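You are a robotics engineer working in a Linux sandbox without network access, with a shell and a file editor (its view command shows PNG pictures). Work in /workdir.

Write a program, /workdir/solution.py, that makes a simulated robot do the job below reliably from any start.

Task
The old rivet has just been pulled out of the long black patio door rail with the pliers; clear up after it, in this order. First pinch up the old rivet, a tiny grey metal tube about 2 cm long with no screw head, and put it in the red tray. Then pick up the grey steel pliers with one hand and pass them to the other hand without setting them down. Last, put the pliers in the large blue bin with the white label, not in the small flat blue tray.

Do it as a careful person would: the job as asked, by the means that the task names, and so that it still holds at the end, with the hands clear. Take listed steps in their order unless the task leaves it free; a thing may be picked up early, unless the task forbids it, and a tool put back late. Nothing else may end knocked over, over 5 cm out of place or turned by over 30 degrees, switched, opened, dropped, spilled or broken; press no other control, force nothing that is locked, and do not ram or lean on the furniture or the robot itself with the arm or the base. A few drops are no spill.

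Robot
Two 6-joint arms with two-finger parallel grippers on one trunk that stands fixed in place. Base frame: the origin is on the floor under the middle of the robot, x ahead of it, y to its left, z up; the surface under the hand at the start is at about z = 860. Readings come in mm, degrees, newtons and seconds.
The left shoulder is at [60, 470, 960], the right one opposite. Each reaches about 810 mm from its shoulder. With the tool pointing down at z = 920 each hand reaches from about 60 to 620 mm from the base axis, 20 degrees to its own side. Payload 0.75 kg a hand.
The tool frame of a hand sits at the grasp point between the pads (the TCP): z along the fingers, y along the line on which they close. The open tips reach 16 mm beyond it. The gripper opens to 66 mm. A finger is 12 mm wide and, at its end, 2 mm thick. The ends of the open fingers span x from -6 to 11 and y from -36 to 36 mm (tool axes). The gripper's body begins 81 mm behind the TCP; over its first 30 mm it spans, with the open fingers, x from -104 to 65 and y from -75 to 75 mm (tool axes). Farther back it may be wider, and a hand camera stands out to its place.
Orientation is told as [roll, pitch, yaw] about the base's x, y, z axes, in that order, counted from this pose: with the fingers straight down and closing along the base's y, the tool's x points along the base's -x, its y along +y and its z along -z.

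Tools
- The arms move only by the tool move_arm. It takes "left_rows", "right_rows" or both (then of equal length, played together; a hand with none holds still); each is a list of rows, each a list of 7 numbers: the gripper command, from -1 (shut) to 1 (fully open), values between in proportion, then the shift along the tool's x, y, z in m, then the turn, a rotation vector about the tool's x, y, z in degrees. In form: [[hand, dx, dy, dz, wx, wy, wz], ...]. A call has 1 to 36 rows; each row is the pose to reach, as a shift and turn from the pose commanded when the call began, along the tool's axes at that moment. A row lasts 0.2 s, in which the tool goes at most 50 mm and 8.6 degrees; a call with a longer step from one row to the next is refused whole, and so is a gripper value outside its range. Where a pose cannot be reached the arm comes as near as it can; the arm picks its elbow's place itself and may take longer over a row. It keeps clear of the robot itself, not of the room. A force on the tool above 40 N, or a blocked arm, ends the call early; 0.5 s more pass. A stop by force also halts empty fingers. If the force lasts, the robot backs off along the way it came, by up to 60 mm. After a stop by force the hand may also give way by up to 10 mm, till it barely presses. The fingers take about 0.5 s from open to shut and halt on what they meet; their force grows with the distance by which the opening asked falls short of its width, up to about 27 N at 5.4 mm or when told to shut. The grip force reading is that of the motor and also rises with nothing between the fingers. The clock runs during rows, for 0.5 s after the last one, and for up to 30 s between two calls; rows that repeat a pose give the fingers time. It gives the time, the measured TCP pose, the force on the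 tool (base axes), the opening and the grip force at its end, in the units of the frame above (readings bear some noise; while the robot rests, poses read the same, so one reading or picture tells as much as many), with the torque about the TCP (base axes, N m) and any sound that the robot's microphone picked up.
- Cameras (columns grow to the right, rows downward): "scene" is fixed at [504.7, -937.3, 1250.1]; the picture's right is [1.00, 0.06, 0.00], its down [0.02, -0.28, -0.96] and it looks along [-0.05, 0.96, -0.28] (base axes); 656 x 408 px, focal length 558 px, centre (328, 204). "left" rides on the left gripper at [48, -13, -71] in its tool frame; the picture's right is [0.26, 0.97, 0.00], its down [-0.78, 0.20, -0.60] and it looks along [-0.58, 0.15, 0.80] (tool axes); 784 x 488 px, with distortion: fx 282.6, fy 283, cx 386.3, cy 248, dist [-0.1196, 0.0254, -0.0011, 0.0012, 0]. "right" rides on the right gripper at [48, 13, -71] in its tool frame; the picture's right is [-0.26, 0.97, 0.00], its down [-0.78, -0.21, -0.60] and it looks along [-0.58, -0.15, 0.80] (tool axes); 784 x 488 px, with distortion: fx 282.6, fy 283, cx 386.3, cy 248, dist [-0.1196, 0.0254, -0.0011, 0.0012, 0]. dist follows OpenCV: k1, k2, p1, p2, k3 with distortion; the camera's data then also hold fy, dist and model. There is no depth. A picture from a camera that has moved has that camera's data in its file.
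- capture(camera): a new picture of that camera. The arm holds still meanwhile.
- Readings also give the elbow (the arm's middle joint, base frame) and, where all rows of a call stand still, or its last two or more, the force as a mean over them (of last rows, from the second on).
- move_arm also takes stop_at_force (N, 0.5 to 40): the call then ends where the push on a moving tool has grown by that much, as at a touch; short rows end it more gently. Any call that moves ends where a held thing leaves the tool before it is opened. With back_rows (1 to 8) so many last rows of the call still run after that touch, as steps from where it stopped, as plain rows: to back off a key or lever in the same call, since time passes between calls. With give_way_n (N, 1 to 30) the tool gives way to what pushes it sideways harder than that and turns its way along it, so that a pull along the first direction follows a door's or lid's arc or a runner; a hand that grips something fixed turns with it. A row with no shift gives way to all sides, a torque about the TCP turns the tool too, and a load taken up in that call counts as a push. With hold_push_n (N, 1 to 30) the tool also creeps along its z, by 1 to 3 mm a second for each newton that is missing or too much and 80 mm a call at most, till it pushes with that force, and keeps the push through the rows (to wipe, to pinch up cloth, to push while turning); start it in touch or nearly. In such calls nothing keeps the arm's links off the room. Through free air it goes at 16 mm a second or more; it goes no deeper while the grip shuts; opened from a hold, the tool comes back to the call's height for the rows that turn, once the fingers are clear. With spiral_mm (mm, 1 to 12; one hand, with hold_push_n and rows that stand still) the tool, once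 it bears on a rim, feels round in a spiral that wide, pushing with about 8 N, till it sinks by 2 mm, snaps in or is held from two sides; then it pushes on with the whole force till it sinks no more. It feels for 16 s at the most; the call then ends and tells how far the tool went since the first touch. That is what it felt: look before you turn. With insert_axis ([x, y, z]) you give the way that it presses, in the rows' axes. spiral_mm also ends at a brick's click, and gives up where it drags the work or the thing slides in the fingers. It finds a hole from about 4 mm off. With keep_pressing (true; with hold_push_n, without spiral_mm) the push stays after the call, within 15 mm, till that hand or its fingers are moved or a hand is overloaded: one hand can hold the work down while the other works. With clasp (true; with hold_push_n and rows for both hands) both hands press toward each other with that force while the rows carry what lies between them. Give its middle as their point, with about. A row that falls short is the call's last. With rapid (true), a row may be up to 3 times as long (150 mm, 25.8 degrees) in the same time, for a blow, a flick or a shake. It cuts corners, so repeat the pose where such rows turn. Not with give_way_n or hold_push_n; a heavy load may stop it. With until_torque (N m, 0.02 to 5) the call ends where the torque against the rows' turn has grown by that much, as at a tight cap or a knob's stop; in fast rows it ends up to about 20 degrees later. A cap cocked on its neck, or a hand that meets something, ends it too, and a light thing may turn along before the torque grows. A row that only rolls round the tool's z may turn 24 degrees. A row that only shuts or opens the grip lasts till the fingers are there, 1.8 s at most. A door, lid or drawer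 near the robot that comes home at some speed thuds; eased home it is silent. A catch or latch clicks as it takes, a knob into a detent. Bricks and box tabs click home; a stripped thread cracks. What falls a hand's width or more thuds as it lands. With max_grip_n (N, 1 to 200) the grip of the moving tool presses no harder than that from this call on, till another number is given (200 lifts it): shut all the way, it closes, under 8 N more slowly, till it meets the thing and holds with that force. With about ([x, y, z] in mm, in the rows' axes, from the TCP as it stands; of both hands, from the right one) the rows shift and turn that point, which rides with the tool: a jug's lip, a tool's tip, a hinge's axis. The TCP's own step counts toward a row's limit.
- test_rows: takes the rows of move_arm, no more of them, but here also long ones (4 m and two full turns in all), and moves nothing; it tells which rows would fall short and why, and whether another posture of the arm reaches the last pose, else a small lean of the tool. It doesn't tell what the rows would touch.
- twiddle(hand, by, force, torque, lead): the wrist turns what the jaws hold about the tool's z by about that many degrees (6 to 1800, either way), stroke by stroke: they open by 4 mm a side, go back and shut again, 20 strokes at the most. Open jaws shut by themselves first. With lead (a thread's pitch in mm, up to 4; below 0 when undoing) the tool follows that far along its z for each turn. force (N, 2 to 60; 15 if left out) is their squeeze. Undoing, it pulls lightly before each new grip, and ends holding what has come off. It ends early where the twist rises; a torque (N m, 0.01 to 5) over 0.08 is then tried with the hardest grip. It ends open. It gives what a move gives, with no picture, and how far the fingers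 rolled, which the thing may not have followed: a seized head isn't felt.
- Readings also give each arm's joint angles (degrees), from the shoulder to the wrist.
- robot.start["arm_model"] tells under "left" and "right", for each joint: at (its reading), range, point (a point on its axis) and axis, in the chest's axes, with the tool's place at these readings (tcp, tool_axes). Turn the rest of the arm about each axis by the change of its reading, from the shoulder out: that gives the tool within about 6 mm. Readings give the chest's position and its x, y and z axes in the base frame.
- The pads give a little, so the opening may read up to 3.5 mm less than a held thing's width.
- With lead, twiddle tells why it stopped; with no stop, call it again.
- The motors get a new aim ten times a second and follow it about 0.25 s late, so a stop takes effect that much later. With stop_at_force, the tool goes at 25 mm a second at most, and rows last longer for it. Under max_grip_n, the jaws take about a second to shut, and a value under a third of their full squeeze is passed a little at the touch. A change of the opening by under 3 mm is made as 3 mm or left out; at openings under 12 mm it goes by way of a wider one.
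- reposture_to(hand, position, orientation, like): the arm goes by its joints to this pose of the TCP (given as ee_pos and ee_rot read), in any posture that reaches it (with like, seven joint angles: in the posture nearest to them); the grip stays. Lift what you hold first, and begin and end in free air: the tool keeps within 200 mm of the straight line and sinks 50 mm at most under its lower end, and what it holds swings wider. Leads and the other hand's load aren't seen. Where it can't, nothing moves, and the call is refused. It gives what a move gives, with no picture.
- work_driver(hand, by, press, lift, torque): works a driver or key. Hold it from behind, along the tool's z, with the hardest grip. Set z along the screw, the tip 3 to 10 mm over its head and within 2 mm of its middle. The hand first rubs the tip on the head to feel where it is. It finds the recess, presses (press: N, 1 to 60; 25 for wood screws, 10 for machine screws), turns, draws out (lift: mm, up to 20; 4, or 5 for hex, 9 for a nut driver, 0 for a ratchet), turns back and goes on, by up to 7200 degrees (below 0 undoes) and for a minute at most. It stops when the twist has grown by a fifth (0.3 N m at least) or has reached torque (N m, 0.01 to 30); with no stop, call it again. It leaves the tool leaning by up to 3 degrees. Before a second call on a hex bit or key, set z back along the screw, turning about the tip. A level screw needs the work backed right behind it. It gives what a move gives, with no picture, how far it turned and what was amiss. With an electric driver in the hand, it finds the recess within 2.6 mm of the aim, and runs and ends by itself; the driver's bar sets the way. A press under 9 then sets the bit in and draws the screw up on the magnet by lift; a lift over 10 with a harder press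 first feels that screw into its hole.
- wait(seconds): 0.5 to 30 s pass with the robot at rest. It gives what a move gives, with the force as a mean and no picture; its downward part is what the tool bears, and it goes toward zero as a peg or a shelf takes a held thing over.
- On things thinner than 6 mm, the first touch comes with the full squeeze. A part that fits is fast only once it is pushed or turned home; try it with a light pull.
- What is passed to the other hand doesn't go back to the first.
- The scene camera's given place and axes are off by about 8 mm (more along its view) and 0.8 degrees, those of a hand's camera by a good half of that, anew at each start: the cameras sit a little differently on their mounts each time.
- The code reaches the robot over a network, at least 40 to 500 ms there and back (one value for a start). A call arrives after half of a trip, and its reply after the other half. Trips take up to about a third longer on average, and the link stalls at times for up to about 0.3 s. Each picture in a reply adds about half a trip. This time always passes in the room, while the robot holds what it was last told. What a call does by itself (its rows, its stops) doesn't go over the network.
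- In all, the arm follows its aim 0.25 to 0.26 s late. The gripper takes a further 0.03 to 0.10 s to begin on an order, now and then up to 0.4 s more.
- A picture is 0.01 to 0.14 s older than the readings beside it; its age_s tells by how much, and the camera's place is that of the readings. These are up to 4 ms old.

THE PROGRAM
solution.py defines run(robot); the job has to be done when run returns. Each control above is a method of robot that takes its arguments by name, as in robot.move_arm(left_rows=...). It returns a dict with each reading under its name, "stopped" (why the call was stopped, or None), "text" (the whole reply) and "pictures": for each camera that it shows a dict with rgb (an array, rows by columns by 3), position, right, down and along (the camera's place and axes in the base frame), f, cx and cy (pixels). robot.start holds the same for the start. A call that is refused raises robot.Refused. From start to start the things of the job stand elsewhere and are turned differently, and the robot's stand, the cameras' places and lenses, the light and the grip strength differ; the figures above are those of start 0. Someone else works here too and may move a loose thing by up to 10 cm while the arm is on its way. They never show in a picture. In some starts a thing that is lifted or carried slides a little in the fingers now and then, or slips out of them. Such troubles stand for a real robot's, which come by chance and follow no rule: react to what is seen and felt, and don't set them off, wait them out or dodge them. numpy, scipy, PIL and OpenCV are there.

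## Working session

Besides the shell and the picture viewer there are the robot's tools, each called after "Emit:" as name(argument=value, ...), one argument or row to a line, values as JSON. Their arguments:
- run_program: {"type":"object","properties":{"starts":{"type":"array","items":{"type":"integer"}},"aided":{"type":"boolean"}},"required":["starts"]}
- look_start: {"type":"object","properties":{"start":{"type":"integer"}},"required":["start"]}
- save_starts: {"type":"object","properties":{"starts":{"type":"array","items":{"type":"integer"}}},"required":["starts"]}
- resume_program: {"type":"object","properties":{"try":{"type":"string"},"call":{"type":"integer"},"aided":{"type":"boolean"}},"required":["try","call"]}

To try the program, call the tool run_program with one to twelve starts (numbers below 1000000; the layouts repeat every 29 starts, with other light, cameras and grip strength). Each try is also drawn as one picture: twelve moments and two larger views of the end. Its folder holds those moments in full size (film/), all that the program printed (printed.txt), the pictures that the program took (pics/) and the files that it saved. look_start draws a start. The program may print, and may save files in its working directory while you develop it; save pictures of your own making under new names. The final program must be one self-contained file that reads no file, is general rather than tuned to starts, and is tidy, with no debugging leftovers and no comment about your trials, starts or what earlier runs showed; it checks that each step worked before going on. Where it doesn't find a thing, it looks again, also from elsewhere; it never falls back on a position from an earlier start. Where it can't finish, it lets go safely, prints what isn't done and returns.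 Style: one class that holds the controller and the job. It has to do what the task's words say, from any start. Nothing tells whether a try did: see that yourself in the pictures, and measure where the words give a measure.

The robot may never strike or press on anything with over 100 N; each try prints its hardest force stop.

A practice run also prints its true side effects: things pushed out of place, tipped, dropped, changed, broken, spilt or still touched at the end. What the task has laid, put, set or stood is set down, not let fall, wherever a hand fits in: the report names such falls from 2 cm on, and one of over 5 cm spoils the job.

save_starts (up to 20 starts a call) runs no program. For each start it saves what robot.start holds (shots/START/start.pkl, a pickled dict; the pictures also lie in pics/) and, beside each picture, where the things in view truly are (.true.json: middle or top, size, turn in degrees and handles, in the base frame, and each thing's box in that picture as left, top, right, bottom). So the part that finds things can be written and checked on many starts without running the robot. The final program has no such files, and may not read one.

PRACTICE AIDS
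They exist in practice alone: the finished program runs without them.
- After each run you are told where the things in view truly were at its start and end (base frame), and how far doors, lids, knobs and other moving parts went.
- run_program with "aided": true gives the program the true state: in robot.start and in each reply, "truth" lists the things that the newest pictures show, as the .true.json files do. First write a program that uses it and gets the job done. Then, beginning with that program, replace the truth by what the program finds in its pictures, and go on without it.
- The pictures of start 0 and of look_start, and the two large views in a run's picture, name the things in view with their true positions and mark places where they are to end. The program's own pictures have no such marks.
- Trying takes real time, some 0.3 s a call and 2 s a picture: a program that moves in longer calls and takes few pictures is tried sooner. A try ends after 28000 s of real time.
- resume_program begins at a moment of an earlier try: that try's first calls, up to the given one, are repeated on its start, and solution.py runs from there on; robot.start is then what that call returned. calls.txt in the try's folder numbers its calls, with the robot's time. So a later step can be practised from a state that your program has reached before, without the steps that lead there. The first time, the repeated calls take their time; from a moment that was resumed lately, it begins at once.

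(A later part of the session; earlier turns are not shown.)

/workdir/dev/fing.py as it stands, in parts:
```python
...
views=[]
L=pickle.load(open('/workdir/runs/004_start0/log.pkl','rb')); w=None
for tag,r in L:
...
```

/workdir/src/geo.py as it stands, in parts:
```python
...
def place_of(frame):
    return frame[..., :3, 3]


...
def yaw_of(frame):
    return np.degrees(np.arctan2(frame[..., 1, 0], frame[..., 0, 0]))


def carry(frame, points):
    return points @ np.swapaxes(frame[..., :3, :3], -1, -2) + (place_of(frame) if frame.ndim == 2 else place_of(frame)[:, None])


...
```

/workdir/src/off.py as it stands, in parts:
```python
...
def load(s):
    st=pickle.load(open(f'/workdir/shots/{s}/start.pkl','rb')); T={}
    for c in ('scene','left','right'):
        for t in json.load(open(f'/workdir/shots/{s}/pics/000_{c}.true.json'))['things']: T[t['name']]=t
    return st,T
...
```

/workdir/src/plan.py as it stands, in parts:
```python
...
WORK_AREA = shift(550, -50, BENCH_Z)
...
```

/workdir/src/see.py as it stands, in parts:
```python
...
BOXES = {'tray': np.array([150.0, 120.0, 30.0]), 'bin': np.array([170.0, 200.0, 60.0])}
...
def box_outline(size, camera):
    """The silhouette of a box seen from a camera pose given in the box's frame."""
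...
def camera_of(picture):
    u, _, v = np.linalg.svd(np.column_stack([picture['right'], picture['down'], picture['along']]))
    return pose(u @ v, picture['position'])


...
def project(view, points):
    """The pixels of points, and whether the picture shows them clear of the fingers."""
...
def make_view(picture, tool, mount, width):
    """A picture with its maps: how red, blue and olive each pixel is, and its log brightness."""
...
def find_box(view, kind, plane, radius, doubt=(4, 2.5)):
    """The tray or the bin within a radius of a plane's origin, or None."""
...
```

```bash
cd /workdir/src; sed -n 1,420p ctl.py
```

```text
from plan import *
class Job:
    """Controls the two arms and does the job."""

    def __init__(self, robot):
        self.robot, self.state = robot, robot.start
        self.left, self.right = self.new_hand('left'), self.new_hand('right')
        self.boxes = {}
        self.clutter = np.zeros((2 * int(MAP_HALF // MAP_STEP) + 1,) * 2, bool)
        self.rivet_at = self.pliers_at = None

    # Controller

    def new_hand(self, name):
        start = self.robot.start
        tool, picture, chain = read_pose(start, name), start['pictures'][name], chain_of(start, name)
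        nominal = inv(tool) @ camera_of(picture)
        mount, quality = calibrate_mount(picture, nominal, start[name + '_grip_width'])
        return Rec(name=name, chain=chain, aim=tool, opening=FULL_OPENING, nominal=nominal, mount=mount, quality=quality,
                   tilt=np.eye(3), home=shift(270, 0.75 * chain.shoulder[1], BENCH_Z + 260) @ DOWN,
                   sag=np.array([0, -1.2, -0.25, 0, -0.1, 0]), friction=np.array([0.19, 0.85, 0.32, 0.23, 0.22, 0.2]))

    def other(self, hand):
        return self.left if hand is self.right else self.right

    def tool(self, hand):
        """The tool's pose as read, with the tilt that the pictures have shown."""
        return turned(hand.tilt, read_pose(self.state, hand.name))

    def tip(self, hand):
        return carry(self.tool(hand), TIP)

    def joints(self, hand):
        return inverse(hand.chain, read_pose(self.state, hand.name))[0]

    def joints_for(self, hand, tools):
        return inverse(hand.chain, within_reach(hand.chain, turned(hand.tilt.T, tools)))[0]

    def room(self, hand, tools):
        return inverse(hand.chain, turned(hand.tilt.T, tools))[1]

    def width(self, hand):
        return self.state[hand.name + '_grip_width']

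    def send(self, hand, aims):
        """Play tool poses as rows. False if the arm was stopped on the way."""
        for first in range(0, len(aims), 36):
            part = np.array(aims[first:first + 36])
            steps = inv(hand.aim) @ part
            grip = np.full(len(part), 2 * hand.opening / FULL_OPENING - 1)
            rows = np.column_stack([grip, place_of(steps) / 1000, turn_of(steps)])
            self.state = self.robot.move_arm(**{hand.name + '_rows': rows.tolist()})
            hand.aim = read_pose(self.state, hand.name) if self.state['stopped'] else part[-1]
            if self.state['stopped']:
                return False
        return True

    def follow(self, hand, path, pace=1.0, free=True):
        """Take the joints along a path, leading each by the sag and friction that it has shown so far.

        A free move ends with the lead for friction taken back, so that the arm doesn't creep on.
        """
        leads, way = [], np.zeros(6)
        for step in np.diff(path, axis=0):
            way = np.clip(way + step / 0.12, -1, 1)
            leads.append(hand.sag + hand.friction * way)
        course = np.vstack([inverse(hand.chain, hand.aim)[0], path[1:] + leads])
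        poses = forward(hand.chain, course)
        steps = inv(poses[:-1]) @ poses[1:]
        effort = np.max([norm(place_of(steps), axis=1) / 30, norm(turn_of(steps), axis=1) / 5.5,
                         np.abs(np.diff(course, axis=0)).max(1) / 6], 0)
        effort = np.r_[0, np.cumsum(effort + 1e-6)] / pace
        count = int(effort[-1]) + 3
        speed = np.minimum(np.minimum(np.arange(count), np.arange(count)[::-1]) + 1, 3)
        marks = np.cumsum(speed) / speed.sum() * effort[-1]
        rows = np.column_stack([np.interp(marks, effort, column) for column in course.T])
        ending = [rows[-1], rows[-1], path[-1] + hand.sag] if free else [rows[-1]]
        arrived = self.send(hand, forward(hand.chain, np.vstack([rows, *ending])))
        if arrived and free:
            miss = np.clip(path[-1] - self.joints(hand), -1.5, 1.5)
            hand.sag += 0.4 * miss
            hand.friction = np.clip(hand.friction + 0.25 * miss * way, 0.05, 1.6)
        return arrived

    def slide(self, hand, goal, pace=0.6, free=True):
        """Move the tool on a straight line."""
        here = self.tool(hand)
        part, step = np.linspace(0, 1, 25)[:, None], inv(here) @ goal
        path = self.joints_for(hand, here @ shift(*(part * place_of(step)).T) @ spin(*(part * turn_of(step)).T))
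        return self.follow(hand, path, pace, free)

    def settle(self, hand, goal, within=3.0):
        """Slide to a pose and correct until the fingertips are read there."""
        for _ in range(4):
            if not self.slide(hand, goal):
                return False
            if norm(self.tip(hand) - carry(goal, TIP)) < within:
                break
        return True

    def rise(self, hand, height=TRAVEL_HEIGHT):
        """Back the empty fingers out along their own axis, up to a height over the bench."""
        missing, tool = BENCH_Z + height - self.tip(hand)[2], self.tool(hand)
        if missing > 15:
            self.slide(hand, tool @ shift(z=-missing / max(-tool[2, 2], 0.7)), 0.8)

    def travel(self, hand, goal, load=None, pace=1.0):
        """Go to a pose by the joints, in an arc that keeps the hand and its load above the things on the bench."""
        points = hand_points(FULL_OPENING) if load is None else np.vstack([hand_points(FULL_OPENING), carry(load, pliers_points())])
        path = np.linspace(self.joints(hand), self.joints_for(hand, goal), 40)
        arc = np.sin(np.linspace(0, np.pi, 40))[:, None] * [0, -2, 0, 0, 0, 0]
        for _ in range(15):
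            lowest = carry(forward(hand.chain, path), points)[..., 2].min(1)
            if lowest.min() > min(lowest[0], lowest[-1], BENCH_Z + TRAVEL_HEIGHT) - 3:
                break
            path = path + arc
        return self.follow(hand, path, pace)

    def park(self, hand):
        if norm(place_of(self.tool(hand)) - place_of(hand.home)) > 30:
            self.rise(hand)
            hand.opening = FULL_OPENING
            self.travel(hand, hand.home)

    def touch(self, hand, goal):
        """Bring the fingertips down at a pose until they rest on what lies there, pressing lightly."""
        step = pose(place=3.5 * unit(goal[:3, 2] - UP))
        if not self.slide(hand, goal @ shift(z=-2), 0.35, free=False):
            return False
        for _ in range(7):
            before = self.tip(hand)[2]
            if not self.send(hand, [step @ hand.aim] * 2):
                return False
            if before - self.tip(hand)[2] < 1.0 and self.state[hand.name + '_contact_force'][2] > 7:
                break
        press = 5 + 16 * abs(goal[2, 1])
        return self.send(hand, [shift(z=-press) @ forward(hand.chain, self.joints(hand) + hand.sag)] * 2)

    def grip(self, hand, opening):
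        hand.opening = float(np.clip(opening, 0, FULL_OPENING))
        return self.send(hand, [hand.aim] * 4)

    def holds(self, hand, widths):
        return hand.opening == 0 and widths[0] < self.width(hand) < widths[1]

    # Looking

    def view_of(self, hand, picture):
        tool = turned(hand.tilt, camera_of(picture) @ inv(hand.nominal))
        return make_view(picture, tool, hand.mount, self.width(hand))

    def look(self, hand):
        return self.view_of(hand, self.robot.capture(camera=hand.name)['pictures'][hand.name])

    def level(self, hand, view, frame):
        """Learn the hand's true tilt from a thing that lies flat; returns that thing's corrected frame."""
        turn = spin(*np.degrees(np.cross(frame[:3, 2], UP)))[:3, :3]
        hand.tilt = turn @ hand.tilt
        correction = turned(turn, view.tool) @ inv(view.tool)
        view.tool, view.camera = correction @ view.tool, correction @ view.camera
        return correction @ frame

    def see_boxes(self, hand, view):
        """Update the places of the tray and the bin; returns the kinds that the view shows."""
        shown = []
        for kind in sorted(BOXES, key=lambda kind: -getattr(view, kind).sum()):
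            box = find_box(view, kind, WORK_AREA, 400, (4, 0.7 if shown else 2.5))
            if box and tilt_of(box.pose) < 9:
                self.boxes[kind] = box.pose if shown else self.level(hand, view, box.pose)
                shown.append(kind)
        return shown

    def see_clutter(self, view):
        (low, low_seen), (high, high_seen) = (flatten(view, view.clutter, WORK_AREA @ shift(z=z), MAP_HALF, MAP_STEP) for z in (10, 35))
        solid = cv2.morphologyEx(((low > 0.5) & (high > 0.5)).astype(np.uint8), cv2.MORPH_OPEN, np.ones((3, 3))) > 0
        self.clutter = np.where(low_seen & high_seen, solid, self.clutter)

    def gaze(self, hand, target, distance=240, aside=0):
        """Look at a place on the bench from above, past the open fingertips."""
        self.park(self.other(hand))
        self.rise(hand)
        hand.opening = FULL_OPENING
        eye, way = place_of(hand.mount), place_of(target) - hand.chain.shoulder
        trial = grid(yaw=np.degrees(np.arctan2(way[1], way[0])) + aside + np.array([-30, 0, 30]), pitch=range(-40, 21, 5))
        tools = (shift(target[0, 3], target[1, 3], BENCH_Z) @ spin(z=trial.yaw) @ spin(y=trial.pitch) @ DOWN
                 @ shift(*-(eye + distance * unit(TIP - eye))))
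        cost = lack(self.room(hand, tools), 20, 10) + ((trial.pitch - 5) / 20) ** 2 + ((trial.yaw - trial.yaw.mean()) / 30) ** 2
        cost += lack(tools[:, 2, 3], BENCH_Z + TRAVEL_HEIGHT + 15, 5)
        self.travel(hand, tools[cost.argmin()])
        view = self.look(hand)
        view.boxes = self.see_boxes(hand, view)
        self.see_clutter(view)
        return view

    def outlooks(self, hand, hint):
        """Views from ever more places: of the place where a thing is expected, then of the whole work area."""
        if hint is not None:
            yield self.gaze(hand, hint), hint
        for aside, (x, y) in product((0, -45), SURVEY_SPOTS):
            spot = shift(x, y, BENCH_Z)
            yield self.gaze(self.left if y > 0 else self.right, spot, aside=aside * np.sign(y)), spot

    def locate_box(self, hand, kind):
        for view, _ in self.outlooks(hand, self.boxes.get(kind)):
            if kind in view.boxes:
                return self.boxes[kind]
        raise LookupError(f'the {kind} was not found')

    def inside(self, kind, frame, margin=0):
        return kind in self.boxes and (np.abs(place_of(inv(self.boxes[kind]) @ frame)[:2]) < BOXES[kind][:2] / 2 - margin).all()

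    # Choosing poses

    def crowding(self, points, within=None):
        """A cost for sets of points that come near the tray, the bin or other things on the bench."""
        cost = sum(lack(box_gap(box, BOXES[kind], points, kind == within).min(-1), 11, 2.5) for kind, box in self.boxes.items())
        free = cv2.distanceTransform((~self.clutter).astype(np.uint8), cv2.DIST_L2, 3) * MAP_STEP
        side = sample(free, (points - place_of(WORK_AREA))[..., :2] / MAP_STEP + len(free) // 2)
        return cost + lack(np.maximum(side, points[..., 2] - BENCH_Z - 50).min(-1), 20, 8)

    def choose(self, hand, tools, cost, opening, within=None):
        """The index and the cost of the best of some tool poses for a hand."""
        room = self.room(hand, tools)
        cost = cost + lack(room, 12, 10) + lack(room, 0, 0.7)
        short = np.argsort(cost)[:1500]
        points = hand_points(opening)
        placed = carry(tools[short], points)
        cost = cost[short] + self.crowding(placed, within) + lack(placed[:, points[:, 2] < -70, 2].min(1), BENCH_Z + 35, 5)
        return short[cost.argmin()], cost.min()

    def holder_of(self, frame):
        return next((kind for kind in BOXES if self.inside(kind, frame)), None)

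    def rivet_grasp(self, hand, rivet):
        """The tool's pose for pinching the rivet, in the frame of the ground under it, and its cost."""
        trial = grid(yaw=[turn + skew for turn in (0, 180) for skew in (-24, -12, 0, 12, 24)], pitch=range(-40, 41, 5), roll=range(-32, 33, 4))
        grasps = on_ground(leaning(trial.yaw, trial.pitch, trial.roll), RIVET_OPENING)
        twist = self.joints_for(hand, rivet @ grasps)[:, 5]
        cost = (trial.roll / 12) ** 2 + (trial.pitch / 25) ** 2 + (np.sin(np.radians(trial.yaw)) / 0.2) ** 2 + (twist / 200) ** 2
        best, cost = self.choose(hand, rivet @ grasps, cost, RIVET_OPENING, self.holder_of(rivet))
        return grasps[best], cost

    def rivet_drop(self, hand):
        """The tool's pose for leaving the rivet, in the frame of the tray, and its cost."""
        tray = self.boxes['tray']
        way = place_of(tray) - hand.chain.shoulder
        yaw = np.degrees(np.arctan2(way[1], way[0])) - yaw_of(tray)
        trial = grid(back=(0, 15, 30), yaw=(-30, 0, 30), pitch=range(-45, 1, 3), lift=(0, 6, 12))
        drops = spin(z=yaw) @ shift(-trial.back, 0, BOX_WALL + trial.lift) @ on_ground(leaning(trial.yaw, trial.pitch, 0), 6)
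        cost = (trial.back / 20) ** 2 + (trial.yaw / 40) ** 2 + (trial.pitch / 30) ** 2 + (trial.lift / 7) ** 2
        best, cost = self.choose(hand, tray @ drops, cost, 16, 'tray')
        return drops[best], cost

    def pliers_grasp(self, hand, pliers, wanted):
        """The best grasp of the lying pliers; those not of the wanted kind only serve to draw them nearer."""
        options = []
        for kind, (xs, sides, rolls, opening) in PLIERS_GRASPS.items():
            trial = grid(x=xs, side=sides, yaw=(0, 180), pitch=range(-40, 41, 5), roll=range(-rolls, rolls + 1, 4))
            lines = grip_line(trial.x, trial.side, pliers.hinge)
            grasps = shift(z=-PLIERS_THICKNESS / 2) @ on_ground(leaning(trial.yaw, trial.pitch, trial.roll), opening)
            tools = pliers.pose @ lines @ grasps
            cost = ((trial.roll / (0.4 * rolls)) ** 2 + (trial.pitch / 25) ** 2 + ((trial.x - xs[0]) / 25) ** 2 + trial.yaw / 300
                    + (self.joints_for(hand, tools)[:, 5] / 250) ** 2 + 6 * (kind != wanted))
            best, cost = self.choose(hand, tools, cost, opening, self.holder_of(pliers.pose @ shift(PLIERS_BALANCE)))
            options.append(Rec(kind=kind, x=trial.x[best], side=trial.side[best], tool=grasps[best], opening=opening, cost=cost))
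        return min(options, key=lambda option: option.cost)

    def stowing(self, held):
        """The best of the given holds and the left tool's pose for laying the pliers down, in the frame of the bin."""
        trial = grid(hold=range(len(held)), way=range(4), slope=(-5, 0, 5, 10), roll=range(-15, 16, 5), lift=(0, 4, 8, 12, 16, 20, 25, 30, 36))
        hold = trial.hold.astype(int)
        lying = diagonals()[trial.way.astype(int)] @ shift(PLIERS_BALANCE) @ spin(y=-trial.slope) @ spin(x=trial.roll) @ shift(-PLIERS_BALANCE)
        tools = lying @ inv(held)[hold]
        lowest = np.minimum(carry(lying, pliers_points())[..., 2].min(1), carry(tools, fingertips(44))[..., 2].min(1))
        raised = shift(z=BOX_WALL + 1 + trial.lift - lowest)
        tools, fall = raised @ tools, (raised @ lying @ shift(PLIERS_BALANCE))[:, 2, 3] - BOX_WALL - PLIERS_THICKNESS / 2
        cost = ((fall / 7) ** 2 + lack(-fall, -38, 1) + ((180 - tilt_of(tools)) / 30) ** 2
                + (self.joints_for(self.left, self.boxes['bin'] @ tools)[:, 5] / 150) ** 2)
        best, cost = self.choose(self.left, self.boxes['bin'] @ tools, cost, 44, 'bin')
        return Rec(held=held[hold[best]], tool=tools[best], fall=fall[best], cost=cost)

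    def meeting(self, given, taken):
        """Where the pliers are to hang between the hands, as the frame that faces the left hand."""
        trial = grid(x=(420, 470), y=(-90, -30, 30), z=(230, 270), yaw=range(-30, 31, 15), tip=range(-20, 31, 10), turn=range(-40, 41, 20))
        upright = pose(np.column_stack([UP, [1, 0, 0], [0, 1, 0]]))
        frames = (shift(trial.x, trial.y, BENCH_Z + trial.z) @ spin(z=trial.yaw) @ spin(x=trial.tip) @ spin(y=trial.turn) @ upright
                  @ shift(-PLIERS_BALANCE))
        giver, taker = frames @ FLIP @ inv(given), frames @ inv(taken)
        cost = (trial.yaw / 40) ** 2 + (trial.turn / 30) ** 2 + ((trial.tip - 10) / 20) ** 2 + trial.z / 100 + ((trial.y + 30) / 100) ** 2
        for hand, tools in ((self.right, giver), (self.left, taker), (self.left, taker @ shift(z=-110))):
            joints = self.joints_for(hand, tools)
            cost += lack(self.room(hand, tools), 30, 8) + lack(joints[:, 4], 30, 8) + ((joints[:, 3] / 150) ** 2 + (joints[:, 5] / 200) ** 2)
            cost += lack(carry(tools, np.vstack([hand_points(FULL_OPENING), [0, 0, -hand.chain.hand]]))[..., 2].min(1), BENCH_Z + 120, 10)
        return frames[cost.argmin()]

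    # The rivet

    def rivet_near(self, view, spot, radius):
        """The ground under the likeliest rivet that a view shows near a spot, or None."""
        ground = levelled(spot, BENCH_Z + (BOX_WALL if self.holder_of(spot) else 0))
        for rivet in find_rivets(view, ground, radius):
            pixel = project(view, carry(rivet.pose, np.array([[0, -8.0, 0], [0, 8.0, 0]])))[0]
            if sample(view.bin, pixel).mean() < 0.5 or self.inside('bin', rivet.pose):
                return rivet.pose @ shift(z=-RIVET_SIZE[1] / 2)
        return None

    def locate_rivet(self, hand):
        for view, spot in self.outlooks(hand, self.rivet_at):
            rivet = self.rivet_near(view, spot, 190)
            if rivet is not None:
                return rivet
        raise LookupError('the rivet was not found')

    def pinch_rivet(self, hand, rivet):
        """Go down on the rivet, looking again on the way. True if it ends up between the fingers."""
        grasp, _ = self.rivet_grasp(hand, rivet)
        self.park(self.other(hand))
        self.rise(hand)
        hand.opening = RIVET_OPENING
        self.travel(hand, rivet @ grasp @ shift(z=-TRAVEL_HEIGHT))
        for height, tolerance in ((55, 30), (18, 10)):
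            self.settle(hand, rivet @ grasp @ shift(z=-height))
            seen = self.rivet_near(self.look(hand), rivet, 40)
            if seen is None or apart(seen, rivet) > tolerance:
                return False
            seen = seen if seen[:3, 0] @ rivet[:3, 0] > 0 else seen @ spin(z=180)
            if abs(turn_of(inv(rivet) @ seen)[2]) > 25:
                return False
            self.rivet_at = rivet = seen
        if not self.touch(hand, rivet @ grasp):
            return False
        self.grip(hand, 0)
        self.rise(hand, 75)
        return self.holds(hand, RIVET_WIDTHS)

    def leave_rivet(self, hand):
        """Carry the rivet over and set it down on the tray's floor. False if it was lost on the way."""
        for height in (140, 60):
            drop, _ = self.rivet_drop(hand)
            goal = shift(z=height) @ self.boxes['tray'] @ drop
            (self.travel if height > 100 else self.slide)(hand, goal)
            if not self.holds(hand, RIVET_WIDTHS):
                return False
            self.see_boxes(hand, self.look(hand))
        drop, _ = self.rivet_drop(hand)
        self.settle(hand, shift(z=45) @ self.boxes['tray'] @ drop, 5)
        self.slide(hand, shift(z=2) @ self.boxes['tray'] @ drop, 0.4)
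        held = self.holds(hand, RIVET_WIDTHS)
        self.grip(hand, 16)
        self.rivet_at = self.boxes['tray']
        return held

    def clear_rivet(self):
        hand = self.right
        for _ in range(8):
            self.rivet_at = rivet = self.locate_rivet(hand)
            if self.inside('tray', rivet):
                return
            for kind in set(BOXES) - set(self.boxes):
                self.locate_box(hand, kind)
            hand = min((self.right, self.left), key=lambda hand: self.rivet_grasp(hand, rivet)[1] + self.rivet_drop(hand)[1] + (hand is self.left))
            if self.pinch_rivet(hand, rivet):
                self.leave_rivet(hand)
        raise LookupError('the rivet could not be put in the tray')

    # The pliers

    def locate_pliers(self, hand):
        for view, spot in self.outlooks(hand, self.pliers_at):
            pliers = find_pliers(view, levelled(spot, BENCH_Z + 4) @ shift(-PLIERS_MIDDLE), 200, hinges=(2, 11), doubt=(4, 1.5 if view.boxes else 2.5))
            if pliers:
                self.pliers_at = pliers.pose @ shift(PLIERS_MIDDLE)
                return pliers
        raise LookupError('the pliers were not found')

    def grasp_pliers(self, hand, pliers, grasp):
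        """Go down on the pliers, looking again on the way. Returns their pose in the tool's frame, or None."""
        def goal(back=0):
            return pliers.pose @ grip_line(grasp.x, grasp.side, pliers.hinge) @ grasp.tool @ shift(z=-back)

        self.park(self.other(hand))
        self.travel(hand, goal(TRAVEL_HEIGHT + 20))
        for back, opening, tolerance, doubt in ((75, FULL_OPENING, 30, (4, 2)), (24, grasp.opening, 10, (1.5, 0.7))):
            hand.opening = opening
            self.settle(hand, goal(back))
            seen = find_pliers(self.look(hand), pliers.pose, tolerance, 15, (pliers.hinge,), doubt=doubt)
            if seen is None:
                return None
            pliers = seen
        if not self.touch(hand, goal()):
            return None
        self.grip(hand, 0)
        if not self.holds(hand, HANDLE_WIDTHS if grasp.side else BODY_WIDTHS):
            self.grip(hand, grasp.opening)
            return None
        return inv(goal()) @ pliers.pose

    def draw_nearer(self, hand, pliers, grasp):
        """Slide the gripped pliers over free bench toward the hand's shoulder, and let go."""
        way = hand.chain.shoulder - place_of(pliers.pose)
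        trial = grid(length=range(30, 111, 20), angle=np.arctan2(way[1], way[0]) + np.radians(range(-75, 76, 15)))
        moves = vector(trial.length * np.cos(trial.angle), trial.length * np.sin(trial.angle), 0)
        points = carry(pliers.pose, pliers_points(pliers.hinge))
        swept = np.concatenate([points + part * moves[:, None] for part in (0.5, 1)], 1)
        beyond = norm((place_of(pliers.pose @ shift(-75)) + moves - hand.chain.shoulder)[:, :2], axis=1) - 650
        tools = pose(place=moves + [0, 0, 4]) @ self.tool(hand)
        cost = self.crowding(swept) + self.crowding(carry(tools, hand_points(grasp.opening))) + (np.maximum(beyond, 0) / 25) ** 2 + trial.length / 100
        self.slide(hand, tools[cost.argmin()], 0.35)
        self.slide(hand, shift(z=-4) @ tools[cost.argmin()], 0.35, free=False)
        self.grip(hand, grasp.opening)
        self.pliers_at = pose(place=moves[cost.argmin()]) @ self.pliers_at

    def take_pliers(self, hand, wanted):
        """Pick the pliers up from where they lie. Returns their pose in the tool's frame and the grasp."""
        for _ in range(8):
            pliers = self.locate_pliers(hand)
            grasp = self.pliers_grasp(hand, pliers, wanted)
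            held = self.grasp_pliers(hand, pliers, grasp)
            if held is None:
                continue
```

```bash
cd /workdir/src; sed -n 421,900p ctl.py
```

```text
            if grasp.kind != wanted:
                self.draw_nearer(hand, pliers, grasp)
                continue
            self.slide(hand, shift(z=TRAVEL_HEIGHT) @ self.tool(hand), 0.5)
            if self.holds(hand, HANDLE_WIDTHS if grasp.side else BODY_WIDTHS):
                return held, grasp
        raise LookupError('the pliers could not be picked up')

    def pass_pliers(self, given, grasp):
        """Hand the pliers from right to left. Returns their pose in the left tool's frame, or None."""
        left, right = self.left, self.right
        holds = inv(shift(TAKE_AT, 0, -TAKE_DEPTH) @ leaning(180, -np.arange(0, 37, 4.0), 0))
        taken = self.stowing(holds).held
        frame = self.meeting(given, taken)
        self.travel(right, frame @ FLIP @ inv(given), given, 0.6)
        if not self.holds(right, HANDLE_WIDTHS):
            return None
        pliers = Rec(pose=self.tool(right) @ given @ FLIP, hinge=5.0)
        left.opening = FULL_OPENING
        self.travel(left, pliers.pose @ inv(taken) @ shift(z=-110))

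        def goal(back=0):
            return pliers.pose @ spin(z=grasp.side * pliers.hinge / 2) @ inv(taken) @ shift(z=-back)

        for back, radius, lifts, doubt in ((70, 40, (-12, 0, 12), (8, 10)), (30, 14, (0,), (4, 4))):
            self.settle(left, goal(back))
            pliers = find_pliers(self.look(left), pliers.pose, radius, 15, (0, 11, 22), lifts, doubt) or pliers
        self.settle(left, goal())
        self.look(left)
        self.grip(left, 0)
        if not self.holds(left, BODY_WIDTHS):
            return None
        self.grip(right, 22)
        self.slide(right, self.tool(right) @ shift(z=-100))
        self.park(right)
        return taken if self.holds(left, BODY_WIDTHS) else None

    def stow_pliers(self, held):
        """Lay the pliers along the bin's diagonal. False if they were lost on the way."""
        left = self.left
        plan = self.stowing(held[None])
        for height in (150, 100, 72):
            goal = shift(z=height - plan.fall / 2) @ self.boxes['bin'] @ plan.tool
            self.travel(left, goal, held, 0.6) if height > 100 else self.settle(left, goal)
            if not self.holds(left, BODY_WIDTHS):
                return False
            view = self.look(left)
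            self.see_boxes(left, view)
            seen = find_pliers(view, view.tool @ held, 16, 10, (0,), doubt=(3, 8))
            held = inv(view.tool) @ seen.pose if seen else held
            plan = self.stowing(held[None])
        self.settle(left, shift(z=68 - plan.fall / 2) @ self.boxes['bin'] @ plan.tool)
        self.slide(left, shift(z=20) @ self.boxes['bin'] @ plan.tool, 0.4)
        self.look(left)
        self.slide(left, self.boxes['bin'] @ plan.tool, 0.3)
        self.look(left)
        self.grip(left, self.width(left) + 14)
        self.slide(left, shift(z=TRAVEL_HEIGHT) @ self.tool(left))
        self.pliers_at = self.boxes['bin']
        return True

    def clear_pliers(self):
        held, grasp = self.take_pliers(self.right, 'handle')
        held = self.pass_pliers(held, grasp)
        if held is None:
            raise LookupError('pass failed')
        self.stow_pliers(held)
        self.locate_pliers(self.left)

    def first_look(self):
        for hand in (self.left, self.right):
            view = self.view_of(hand, self.robot.start['pictures'][hand.name])
            self.see_boxes(hand, view)
            self.see_clutter(view)
            rivet = self.rivet_near(view, WORK_AREA, 300)
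            pliers = find_pliers(view, WORK_AREA @ shift(z=4), 350)
            self.rivet_at = self.rivet_at if rivet is None else rivet
            self.pliers_at = self.pliers_at if pliers is None else pliers.pose @ shift(PLIERS_MIDDLE)

    def run(self):
        try:
            self.first_look()
            self.clear_rivet()
            self.clear_pliers()
        except LookupError as trouble:
            print('Not done:', trouble)
        self.park(self.left)
        self.park(self.right)


def run(robot):
    Job(robot).run()
```

```bash
cd /workdir; ls runs; ls runs/008_start0 runs/008_start0/pics runs/008_start0/film; grep -v "move \|miss" runs/008_start0/log.txt | cut -c1-260; cat dev/mont.py; nproc; free -g
```

```text
003_start0
004_start0
005_start1
005_start2
005_start3
006_start0
007_start0
008_start0
runs/008_start0:
calls.txt
film
film.png
log.txt
pics
printed.txt
solution.py
views.pkl

runs/008_start0/film:
00_0s.png
01_17s.png
02_38s.png
03_50s.png
04_68s.png
05_81s.png
06_108s.png
07_121s.png
08_135s.png
09_153s.png
10_190s.png
11_208s.png

runs/008_start0/pics:
000_left.json
000_left.png
000_right.json
000_right.png
000_scene.json
000_scene.png
004_right.json
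004_right.png
008_right.json
008_right.png
010_right.json
010_right.png
020_right.json
020_right.png
023_right.json
023_right.png
031_right.json
031_right.png
033_right.json
033_right.png
037_right.json
037_right.png
042_right.json
042_right.png
060_left.json
060_left.png
065_left.json
065_left.png
068_left.json
068_left.png
078_left.json
078_left.png
081_left.json
081_left.png
084_left.json
084_left.png
088_left.json
088_left.png
090_left.json
090_left.png
095_left.json
095_left.png
100_right.json
100_right.png
103_left.json
103_left.png
107_right.json
107_right.png
109_right.json
109_right.png
112_right.json
112_right.png
[0] mounts 0.61 [ 56.4 -11.4 -72.8] 0.90 [ 42.   14.4 -68.1]
[0]    find_box tray {pose=<[ 412.6 -247.7  851.4] [ 2.1 -0.3 91.8]> hinge=0.00 shown=0.81 fit=0.92 score=0.73}
[0] << level <[ 421.7 -248.7  857.6] [ 0.  -0.  91.8]> [-0.2 -2.1  0. ]
[0]    find_box bin {pose=<[514.2 -20.  857.3] [ -0.3  -0.4 149.2]> hinge=0.00 shown=0.65 fit=0.99 score=0.57}
[0]    find_rivets []
[0]    find_pliers None
[0]    find_box tray {pose=<[ 448.2 -232.   859.7] [ 0.7  1.3 95.6]> hinge=0.00 shown=1.00 fit=0.98 score=0.93}
[0] << level <[ 451.  -224.9  861.3] [ 0.   0.  95.6]> [ 1.4 -0.5  0. ]
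[0]    find_box bin None
[0]    find_rivets []
[0]    find_pliers {pose=<[ 582.6 -303.5  872.6] [   0.3    1.6 -169.4]> hinge=11.14 shown=1.00 fit=0.97 score=0.45}
[0] >> locate_rivet right
[3]    find_box tray {pose=<[ 444.3 -227.6  855.9] [-2.1 -0.6 96. ]> hinge=0.00 shown=0.79 fit=0.97 score=0.73}
[3] << level <[ 438.4 -229.8  855. ] [-0.  -0.  95.9]> [ 0.6  1.5 -0. ]
[3]    find_box bin None
[3]    find_rivets [{pose=<[372.3 -22.1 862.5] [0.  0.  0.2]> length=23.47 width=7.65 crowd=0.00 score=0.62}]
[3] << locate_rivet <[372.3 -22.1 860. ] [0.  0.  0.2]>
[3] << rivet_grasp <[-1.6  0.  17.8] [180.  15. 180.]> 0.47
[3] << rivet_drop <[ 1.2 -2.4 19.4] [180.    0.  116.5]> 0.00
[3] << rivet_grasp <[-1.6  0.  17.8] [180.  15. 180.]> 0.46
[3] << rivet_drop <[36.7 15.2 20. ] [180.   45.   22.4]> 777.94
[3] >> pinch_rivet right <[372.3 -22.1 860. ] [0.  0.  0.2]>
[3] << rivet_grasp <[-1.6  0.  17.8] [180.  15. 180.]> 0.47
[6]    find_rivets [{pose=<[371.9 -22.1 862.5] [0.  0.  1.3]> length=24.85 width=4.39 crowd=0.00 score=0.65}]
[8]    find_rivets [{pose=<[370.8 -22.4 862.5] [0.  0.  0.4]> length=25.93 width=5.46 crowd=0.00 score=0.60}]
[8] >> touch right <[369.1 -22.4 877.8] [-180.    15.  -179.6]>
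[12] << touch True
[14] << pinch_rivet True
[14] >> leave_rivet right
[14] << rivet_drop <[ 1.2 -2.4 19.4] [180.    0.  116.5]> 0.00
[16]    find_box tray {pose=<[ 433.1 -235.2  856.3] [-0.6  0.3 96.7]> hinge=0.00 shown=0.64 fit=1.00 score=0.65}
[16] << level <[ 431.3 -234.6  856.4] [-0.   0.  96.7]> [ 0.8  2.1 -0. ]
[16]    find_box bin None
[16] << rivet_drop <[ 1.2 -2.4 19.4] [-180.     0.   115.7]> 0.00
[18]    find_box tray {pose=<[ 430.  -233.3  857.1] [-0.2  1.  97.4]> hinge=0.00 shown=0.47 fit=1.00 score=0.46}
[18] << level <[ 429.5 -232.   857.1] [-0.   0.  97.4]> [ 1.7  2.5 -0. ]
[18]    find_box bin None
[18] << rivet_drop <[ 1.2 -2.4 19.4] [180.    0.  115.4]> 0.00
[21] << leave_rivet True
[21] >> locate_rivet right
[24]    find_box tray {pose=<[ 432.5 -228.9  855.1] [ 2.3 -1.4 97.6]> hinge=0.00 shown=0.79 fit=0.93 score=0.78}
[24] << level <[ 439.1 -231.9  857.3] [ 0.  -0.  97.6]> [0.6 0.  0. ]
[24]    find_box bin {pose=<[554.4 -32.7 863.7] [ -0.6   0.2 152.3]> hinge=0.00 shown=0.59 fit=0.84 score=0.55}
[24]    find_rivets [{pose=<[ 436.4 -232.3  865.5] [   0.     0.  -147.6]> length=20.57 width=3.74 crowd=0.00 score=0.63}]
[24] << locate_rivet <[ 436.4 -232.3  863. ] [   0.     0.  -147.6]>
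[24] >> locate_pliers right
[26]    find_box bin None
[26]    find_box tray None
[26]    find_pliers {pose=<[ 562.6 -316.5  863.2] [   1.2    1.2 -168.3]> hinge=10.99 shown=1.00 fit=0.96 score=0.58}
[26] << locate_pliers {pose=<[ 562.6 -316.5  863.2] [   1.2    1.2 -168.3]> hinge=10.99 shown=1.00 fit=0.96 score=0.58}
[26] << pliers_grasp {kind=handle x=-76.00 side=1.00 tool=<[ 4.1  0.  13. ] [180.  -5. 180.]> opening=24.00 cost=0.46}
[26] >> grasp_pliers right {pose=<[ 562.6 -316.5  863.2] [   1.2    1.2 -168.3]> hinge=10.99 shown=1.00 fit=0.96 score=0.58} {kind=handle x=-76.00 side=1.00 tool=<[ 4.1  0.  13. ] [180.  -5. 180.]> opening=24.00 cost=0.46}
[29]    find_pliers {pose=<[ 558.1 -317.1  861. ] [   1.6    2.2 -168.5]> hinge=10.51 shown=0.97 fit=0.93 score=0.59}
[33]    find_pliers {pose=<[ 555.6 -317.   861.4] [   1.5    2.1 -168. ]> hinge=10.26 shown=0.82 fit=0.76 score=0.47}
[33] >> touch right <[ 628.7 -326.9  877.7] [179.   -7.4  -1.3]>
[39] << touch True
[40] << grasp_pliers <[-74.7  -8.3   6.5] [178.8   4.9 166.5]>
[41] >> pass_pliers <[-74.7  -8.3   6.5] [178.8   4.9 166.5]> {kind=handle x=-76.00 side=1.00 tool=<[ 4.1  0.  13. ] [180.  -5. 180.]> opening=24.00 cost=0.46}
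[41] << stowing {held=<[ 27.1  -0.  -11.2] [180.  36.   0.]> tool=<[ 22.5 -29.9  41.8] [180.  36. -53.]> fall=28.44 cost=31.92}
[41] << meeting <[ 420.  -30. 1132.] [-90. -90.   0.]>
[47]    find_pliers {pose=<[ 430.4  -42.4 1140.8] [-98.5 -84.    7.2]> hinge=0.91 shown=0.91 fit=0.76 score=0.46}
[51]    find_pliers {pose=<[ 428.7  -42.4 1137.8] [-88.4 -84.6  -3.7]> hinge=1.35 shown=1.00 fit=0.64 score=0.42}
[57] << pass_pliers <[ 27.1  -0.  -11.2] [180.  36.   0.]>
[57] >> stow_pliers <[ 27.1  -0.  -11.2] [180.  36.   0.]>
[57] << stowing {held=<[ 27.1  -0.  -11.2] [180.  36.   0.]> tool=<[ 22.5 -29.9  41.8] [180.  36. -53.]> fall=28.44 cost=31.92}
[60]    find_box bin None
[60]    find_box tray None
[60]    find_pliers None
[60] << stowing {held=<[ 27.1  -0.  -11.2] [180.  36.   0.]> tool=<[ 22.5 -29.9  41.8] [180.  36. -53.]> fall=28.44 cost=31.92}
[62]    find_box bin None
[62]    find_box tray None
[62]    find_pliers None
[62] << stowing {held=<[ 27.1  -0.  -11.2] [180.  36.   0.]> tool=<[ 22.5 -29.9  41.8] [180.  36. -53.]> fall=28.44 cost=31.92}
[65]    find_box bin None
[65]    find_box tray None
[65]    find_pliers None
[65] << stowing {held=<[ 27.1  -0.  -11.2] [180.  36.   0.]> tool=<[ 22.5 -29.9  41.8] [180.  36. -53.]> fall=28.44 cost=31.92}
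[72] << stow_pliers True
[72] >> locate_pliers left
[74]    find_box bin {pose=<[557.7 -49.1 860.8] [ -0.2   0.7 147.8]> hinge=0.00 shown=0.70 fit=0.96 score=0.52}
[74] << level <[556.5 -48.8 859.5] [ -0.    0.  147.8]> [-0.  -1.4 -0. ]
[74]    find_box tray {pose=<[ 422.8 -237.8  859.1] [-0.1 -0.1 92. ]> hinge=0.00 shown=0.38 fit=0.87 score=0.29}
[74]    find_pliers None
[78]    find_box tray {pose=<[ 443.3 -229.7  858.3] [-0.3  0.4 95.6]> hinge=0.00 shown=0.71 fit=0.95 score=0.70}
[78] << level <[ 442.4 -228.6  856.6] [-0.   0.  95.6]> [1.  0.4 0. ]
[78]    find_box bin {pose=<[563.  -32.3 865.6] [ -0.5   0.9 151.1]> hinge=0.00 shown=0.56 fit=0.79 score=0.32}
[78]    find_pliers None
[81]    find_box bin {pose=<[552.5 -56.  859.4] [  0.5  -0.2 148.1]> hinge=0.00 shown=1.00 fit=0.98 score=0.83}
[81] << level <[553.5 -55.2 859.7] [  0.   -0.  148.1]> [ 0.3 -1.8 -0. ]
[81]    find_box tray None
[81]    find_pliers None
[84]    find_box tray {pose=<[ 438.9 -230.1  857.1] [ 0.4 -0.5 97.6]> hinge=0.00 shown=0.86 fit=0.92 score=0.77}
[84] << level <[ 440.2 -231.3  857.8] [ 0.  -0.  97.6]> [ 0.6 -0.1  0. ]
[84]    find_box bin {pose=<[557.7 -31.9 863.3] [ -1.1   0.4 153. ]> hinge=0.00 shown=0.71 fit=0.82 score=0.42}
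[84]    find_pliers None
[86]    find_box bin None
[86]    find_box tray {pose=<[ 435.4 -239.1  852.4] [-1.7  2.1 96.2]> hinge=0.00 shown=0.40 fit=1.00 score=0.30}
[86] << level <[ 430.4 -234.1  857. ] [-0.   0.  96.3]> [ 2.5  1.8 -0. ]
[86]    find_pliers None
[88]    find_box bin None
[88]    find_box tray None
[88]    find_pliers {pose=<[544.7  39.7 859.1] [  0.1   1.2 101.1]> hinge=1.24 shown=0.72 fit=0.60 score=0.40}
[88] << locate_pliers {pose=<[544.7  39.7 859.1] [  0.1   1.2 101.1]> hinge=1.24 shown=0.72 fit=0.60 score=0.40}
import sys,cv2,numpy as np,os
out=sys.argv[1]; ncol=int(sys.argv[2]); sc=float(sys.argv[3]); fs=sys.argv[4:]
ims=[]
for f in fs:
    im=cv2.imread(f); im=cv2.resize(im,(int(784*sc),int(488*sc)),interpolation=cv2.INTER_AREA)
    cv2.putText(im,os.path.basename(f)[:-4],(5,18),0,0.55,(0,255,255),1,cv2.LINE_AA); ims.append(im)
while len(ims)%ncol: ims.append(np.zeros_like(ims[0]))
cv2.imwrite(out,np.vstack([np.hstack(ims[i:i+ncol]) for i in range(0,len(ims),ncol)]))
2
               total        used        free      shared  buff/cache   available
Mem:               3           0           3           0           0           3
Swap:              0           0           0
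```

View /workdir/src/m.png

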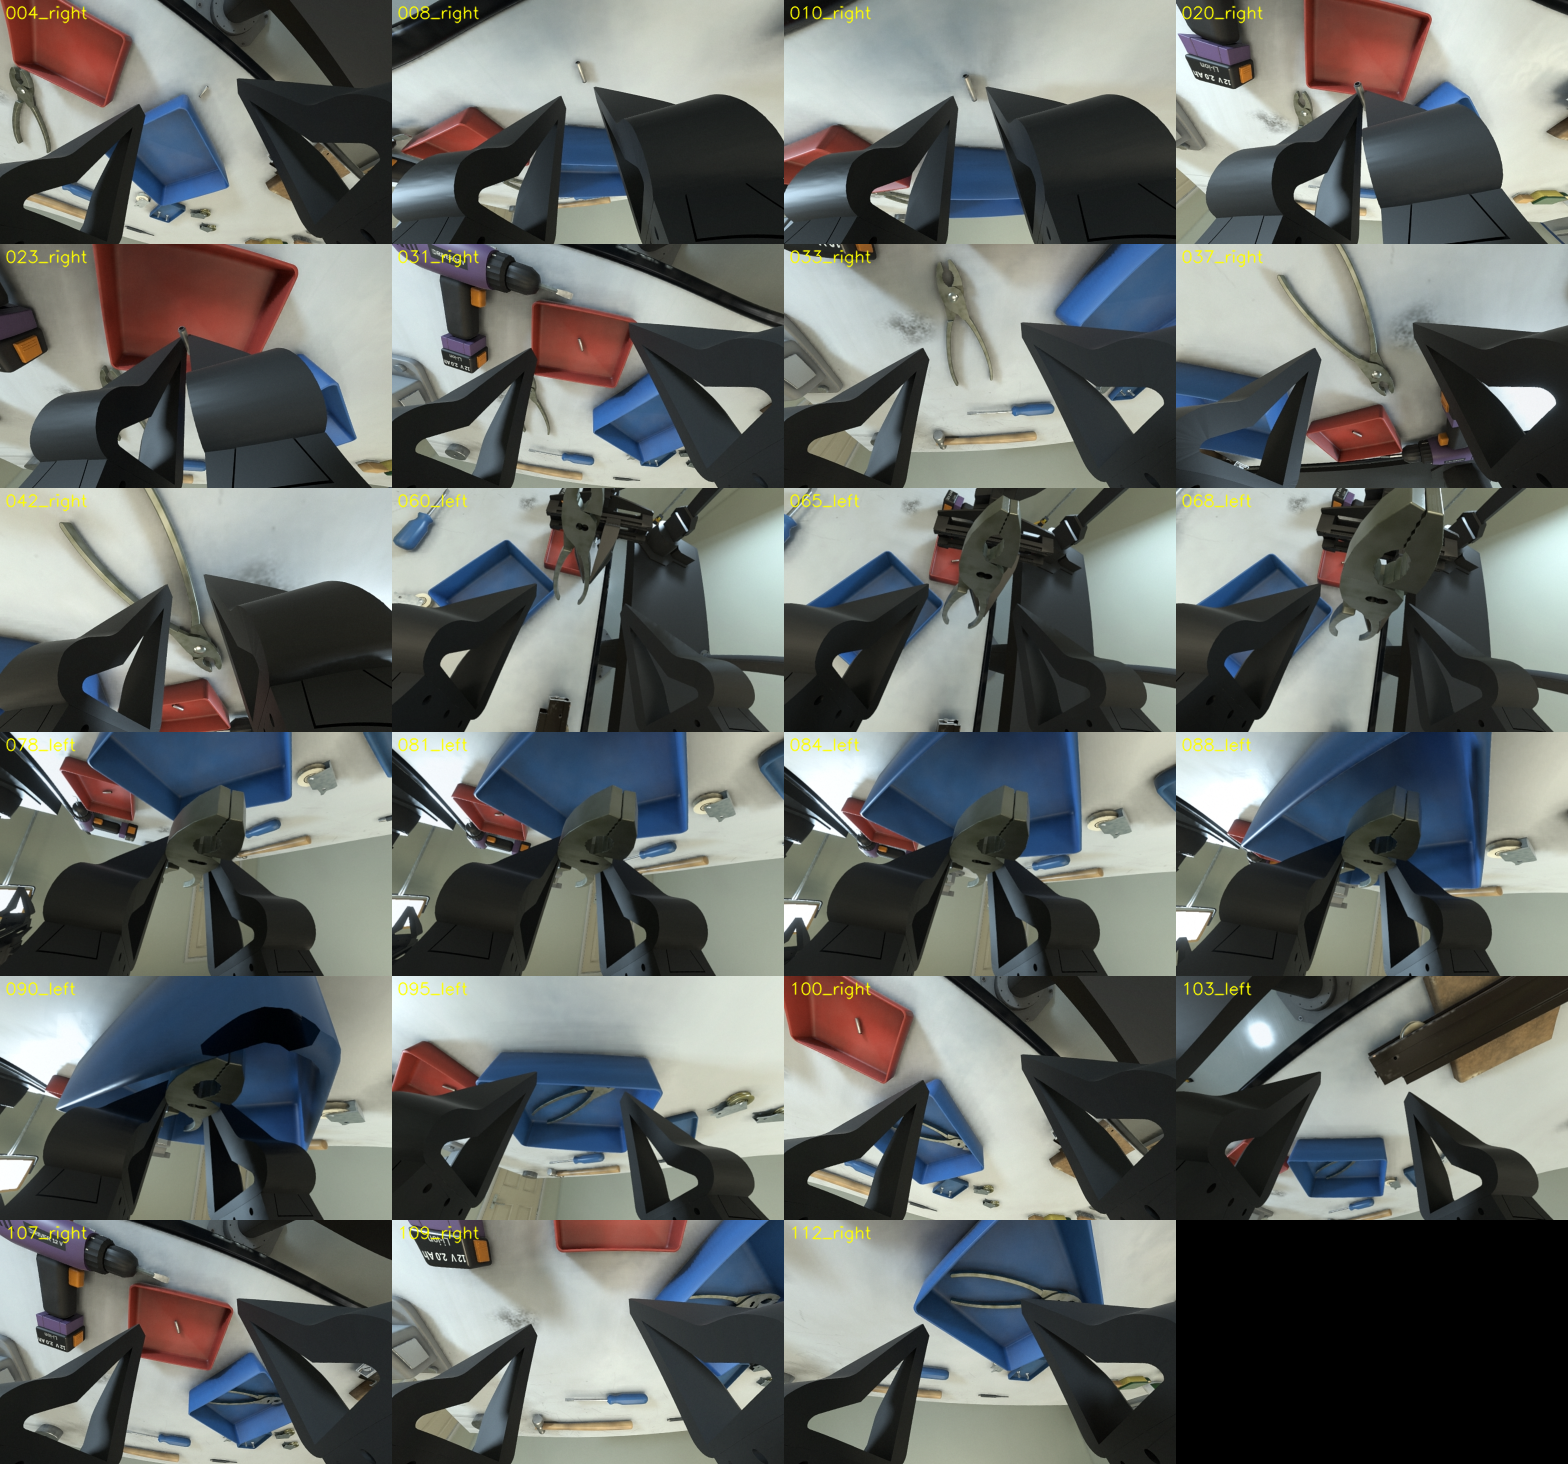

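```bash
cd /workdir/src; cat > rv.py <<'EOF'
import pickle,glob,sys,time
from ctl import *
import see
np.set_printoptions(precision=1,suppress=True,linewidth=200)
def views(run):
    d='/workdir/runs/'+run; V=pickle.load(open(d+'/views.pkl','rb'))
    fs=[f for f in sorted(glob.glob(d+'/pics/*.png')) if 'scene' not in f]
    import json
    meta=[(f,np.array(json.load(open(f[:-4]+'.json'))['position'])) for f in fs]
    used=set()
    for v in V:
        c=[(norm(p-v['picture']['position']),f) for f,p in meta if f.endswith(v['hand']+'.png') and f not in used]
        c=[x for x in c if x[0]<0.3] or [min(c)]
        v['file']=c[0][1]; used.add(v['file']); v['name']=v['file'].split('/')[-1][:-4]
        v['picture']['rgb']=cv2.imread(v['file'])[...,::-1].copy()
    return V
def mk(v,**k): return make_view(v['picture'],v['tool'],v['mount'],v['width'],**k)
def dots(im,view,pts,col):
    px,sh=project(view,pts)
    for p,s in zip(px,sh):
        if np.isfinite(p).all() and np.abs(p).max()<2000: cv2.circle(im,tuple(np.round(p).astype(int)),1,col if s else (90,90,90),-1)
def montage(ims,ncol,sc,out='m.png'):
    ims=[cv2.resize(i,None,fx=sc,fy=sc,interpolation=cv2.INTER_AREA) for i in ims]
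    while len(ims)%ncol: ims.append(np.zeros_like(ims[0]))
    cv2.imwrite(out,np.vstack([np.hstack(ims[i:i+ncol]) for i in range(0,len(ims),ncol)]))
def label(im,t): cv2.putText(im,t,(5,24),0,0.8,(0,255,255),2,cv2.LINE_AA); return im
EOF
cat > t2.py <<'EOF'
from rv import *
V=views('008_start0'); ims=[]
last=[None]; _f=see.fit_outline
def f(*a): last[0]=_f(*a); return last[0]
see.fit_outline=f
for v in V:
    if v['name'] not in ('000_right','004_right','031_right','078_left','084_left','112_right'): continue
    w=mk(v); last[0]=None; b=find_box(w,'bin',WORK_AREA,400); r=last[0]
    print(v['name'],b is not None, None if r is None else (place_of(r.pose),yaw_of(r.pose),r.fit,r.shown))
    im=np.ascontiguousarray(v['picture']['rgb'][...,::-1]); g=cv2.cvtColor((w.bin*200+w.hidden*50).clip(0,255).astype(np.uint8),cv2.COLOR_GRAY2BGR)
    if r is not None:
        for i in (im,g): dots(i,w,carry(r.pose,box_outline(BOXES['bin'],inv(r.pose)@w.camera)[0]),(0,0,255))
    ims+=[label(im,v['name']),g]
montage(ims,4,0.5)
EOF
python3 t2.py
```

```text
000_right False None
004_right False (array([522.6,   5.1, 864.8]), np.float64(153.65545084450687), np.float64(0.7093596059113301), np.float64(0.7097902097902098))
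031_right False (array([542.4, -30.5, 865.1]), np.float64(153.300205926174), np.float64(0.7425149700598802), np.float64(0.583916083916084))
078_left False (array([564.7, -46.6, 861.4]), np.float64(147.77983302989196), np.float64(0.686046511627907), np.float64(0.6013986013986014))
084_left False (array([563.8, -47.9, 862. ]), np.float64(147.91013474516274), np.float64(0.7403314917127072), np.float64(0.6328671328671329))
112_right False (array([597.3,  38.8, 859.9]), np.float64(150.02287254609777), np.float64(0.32), np.float64(0.6993006993006993))
```

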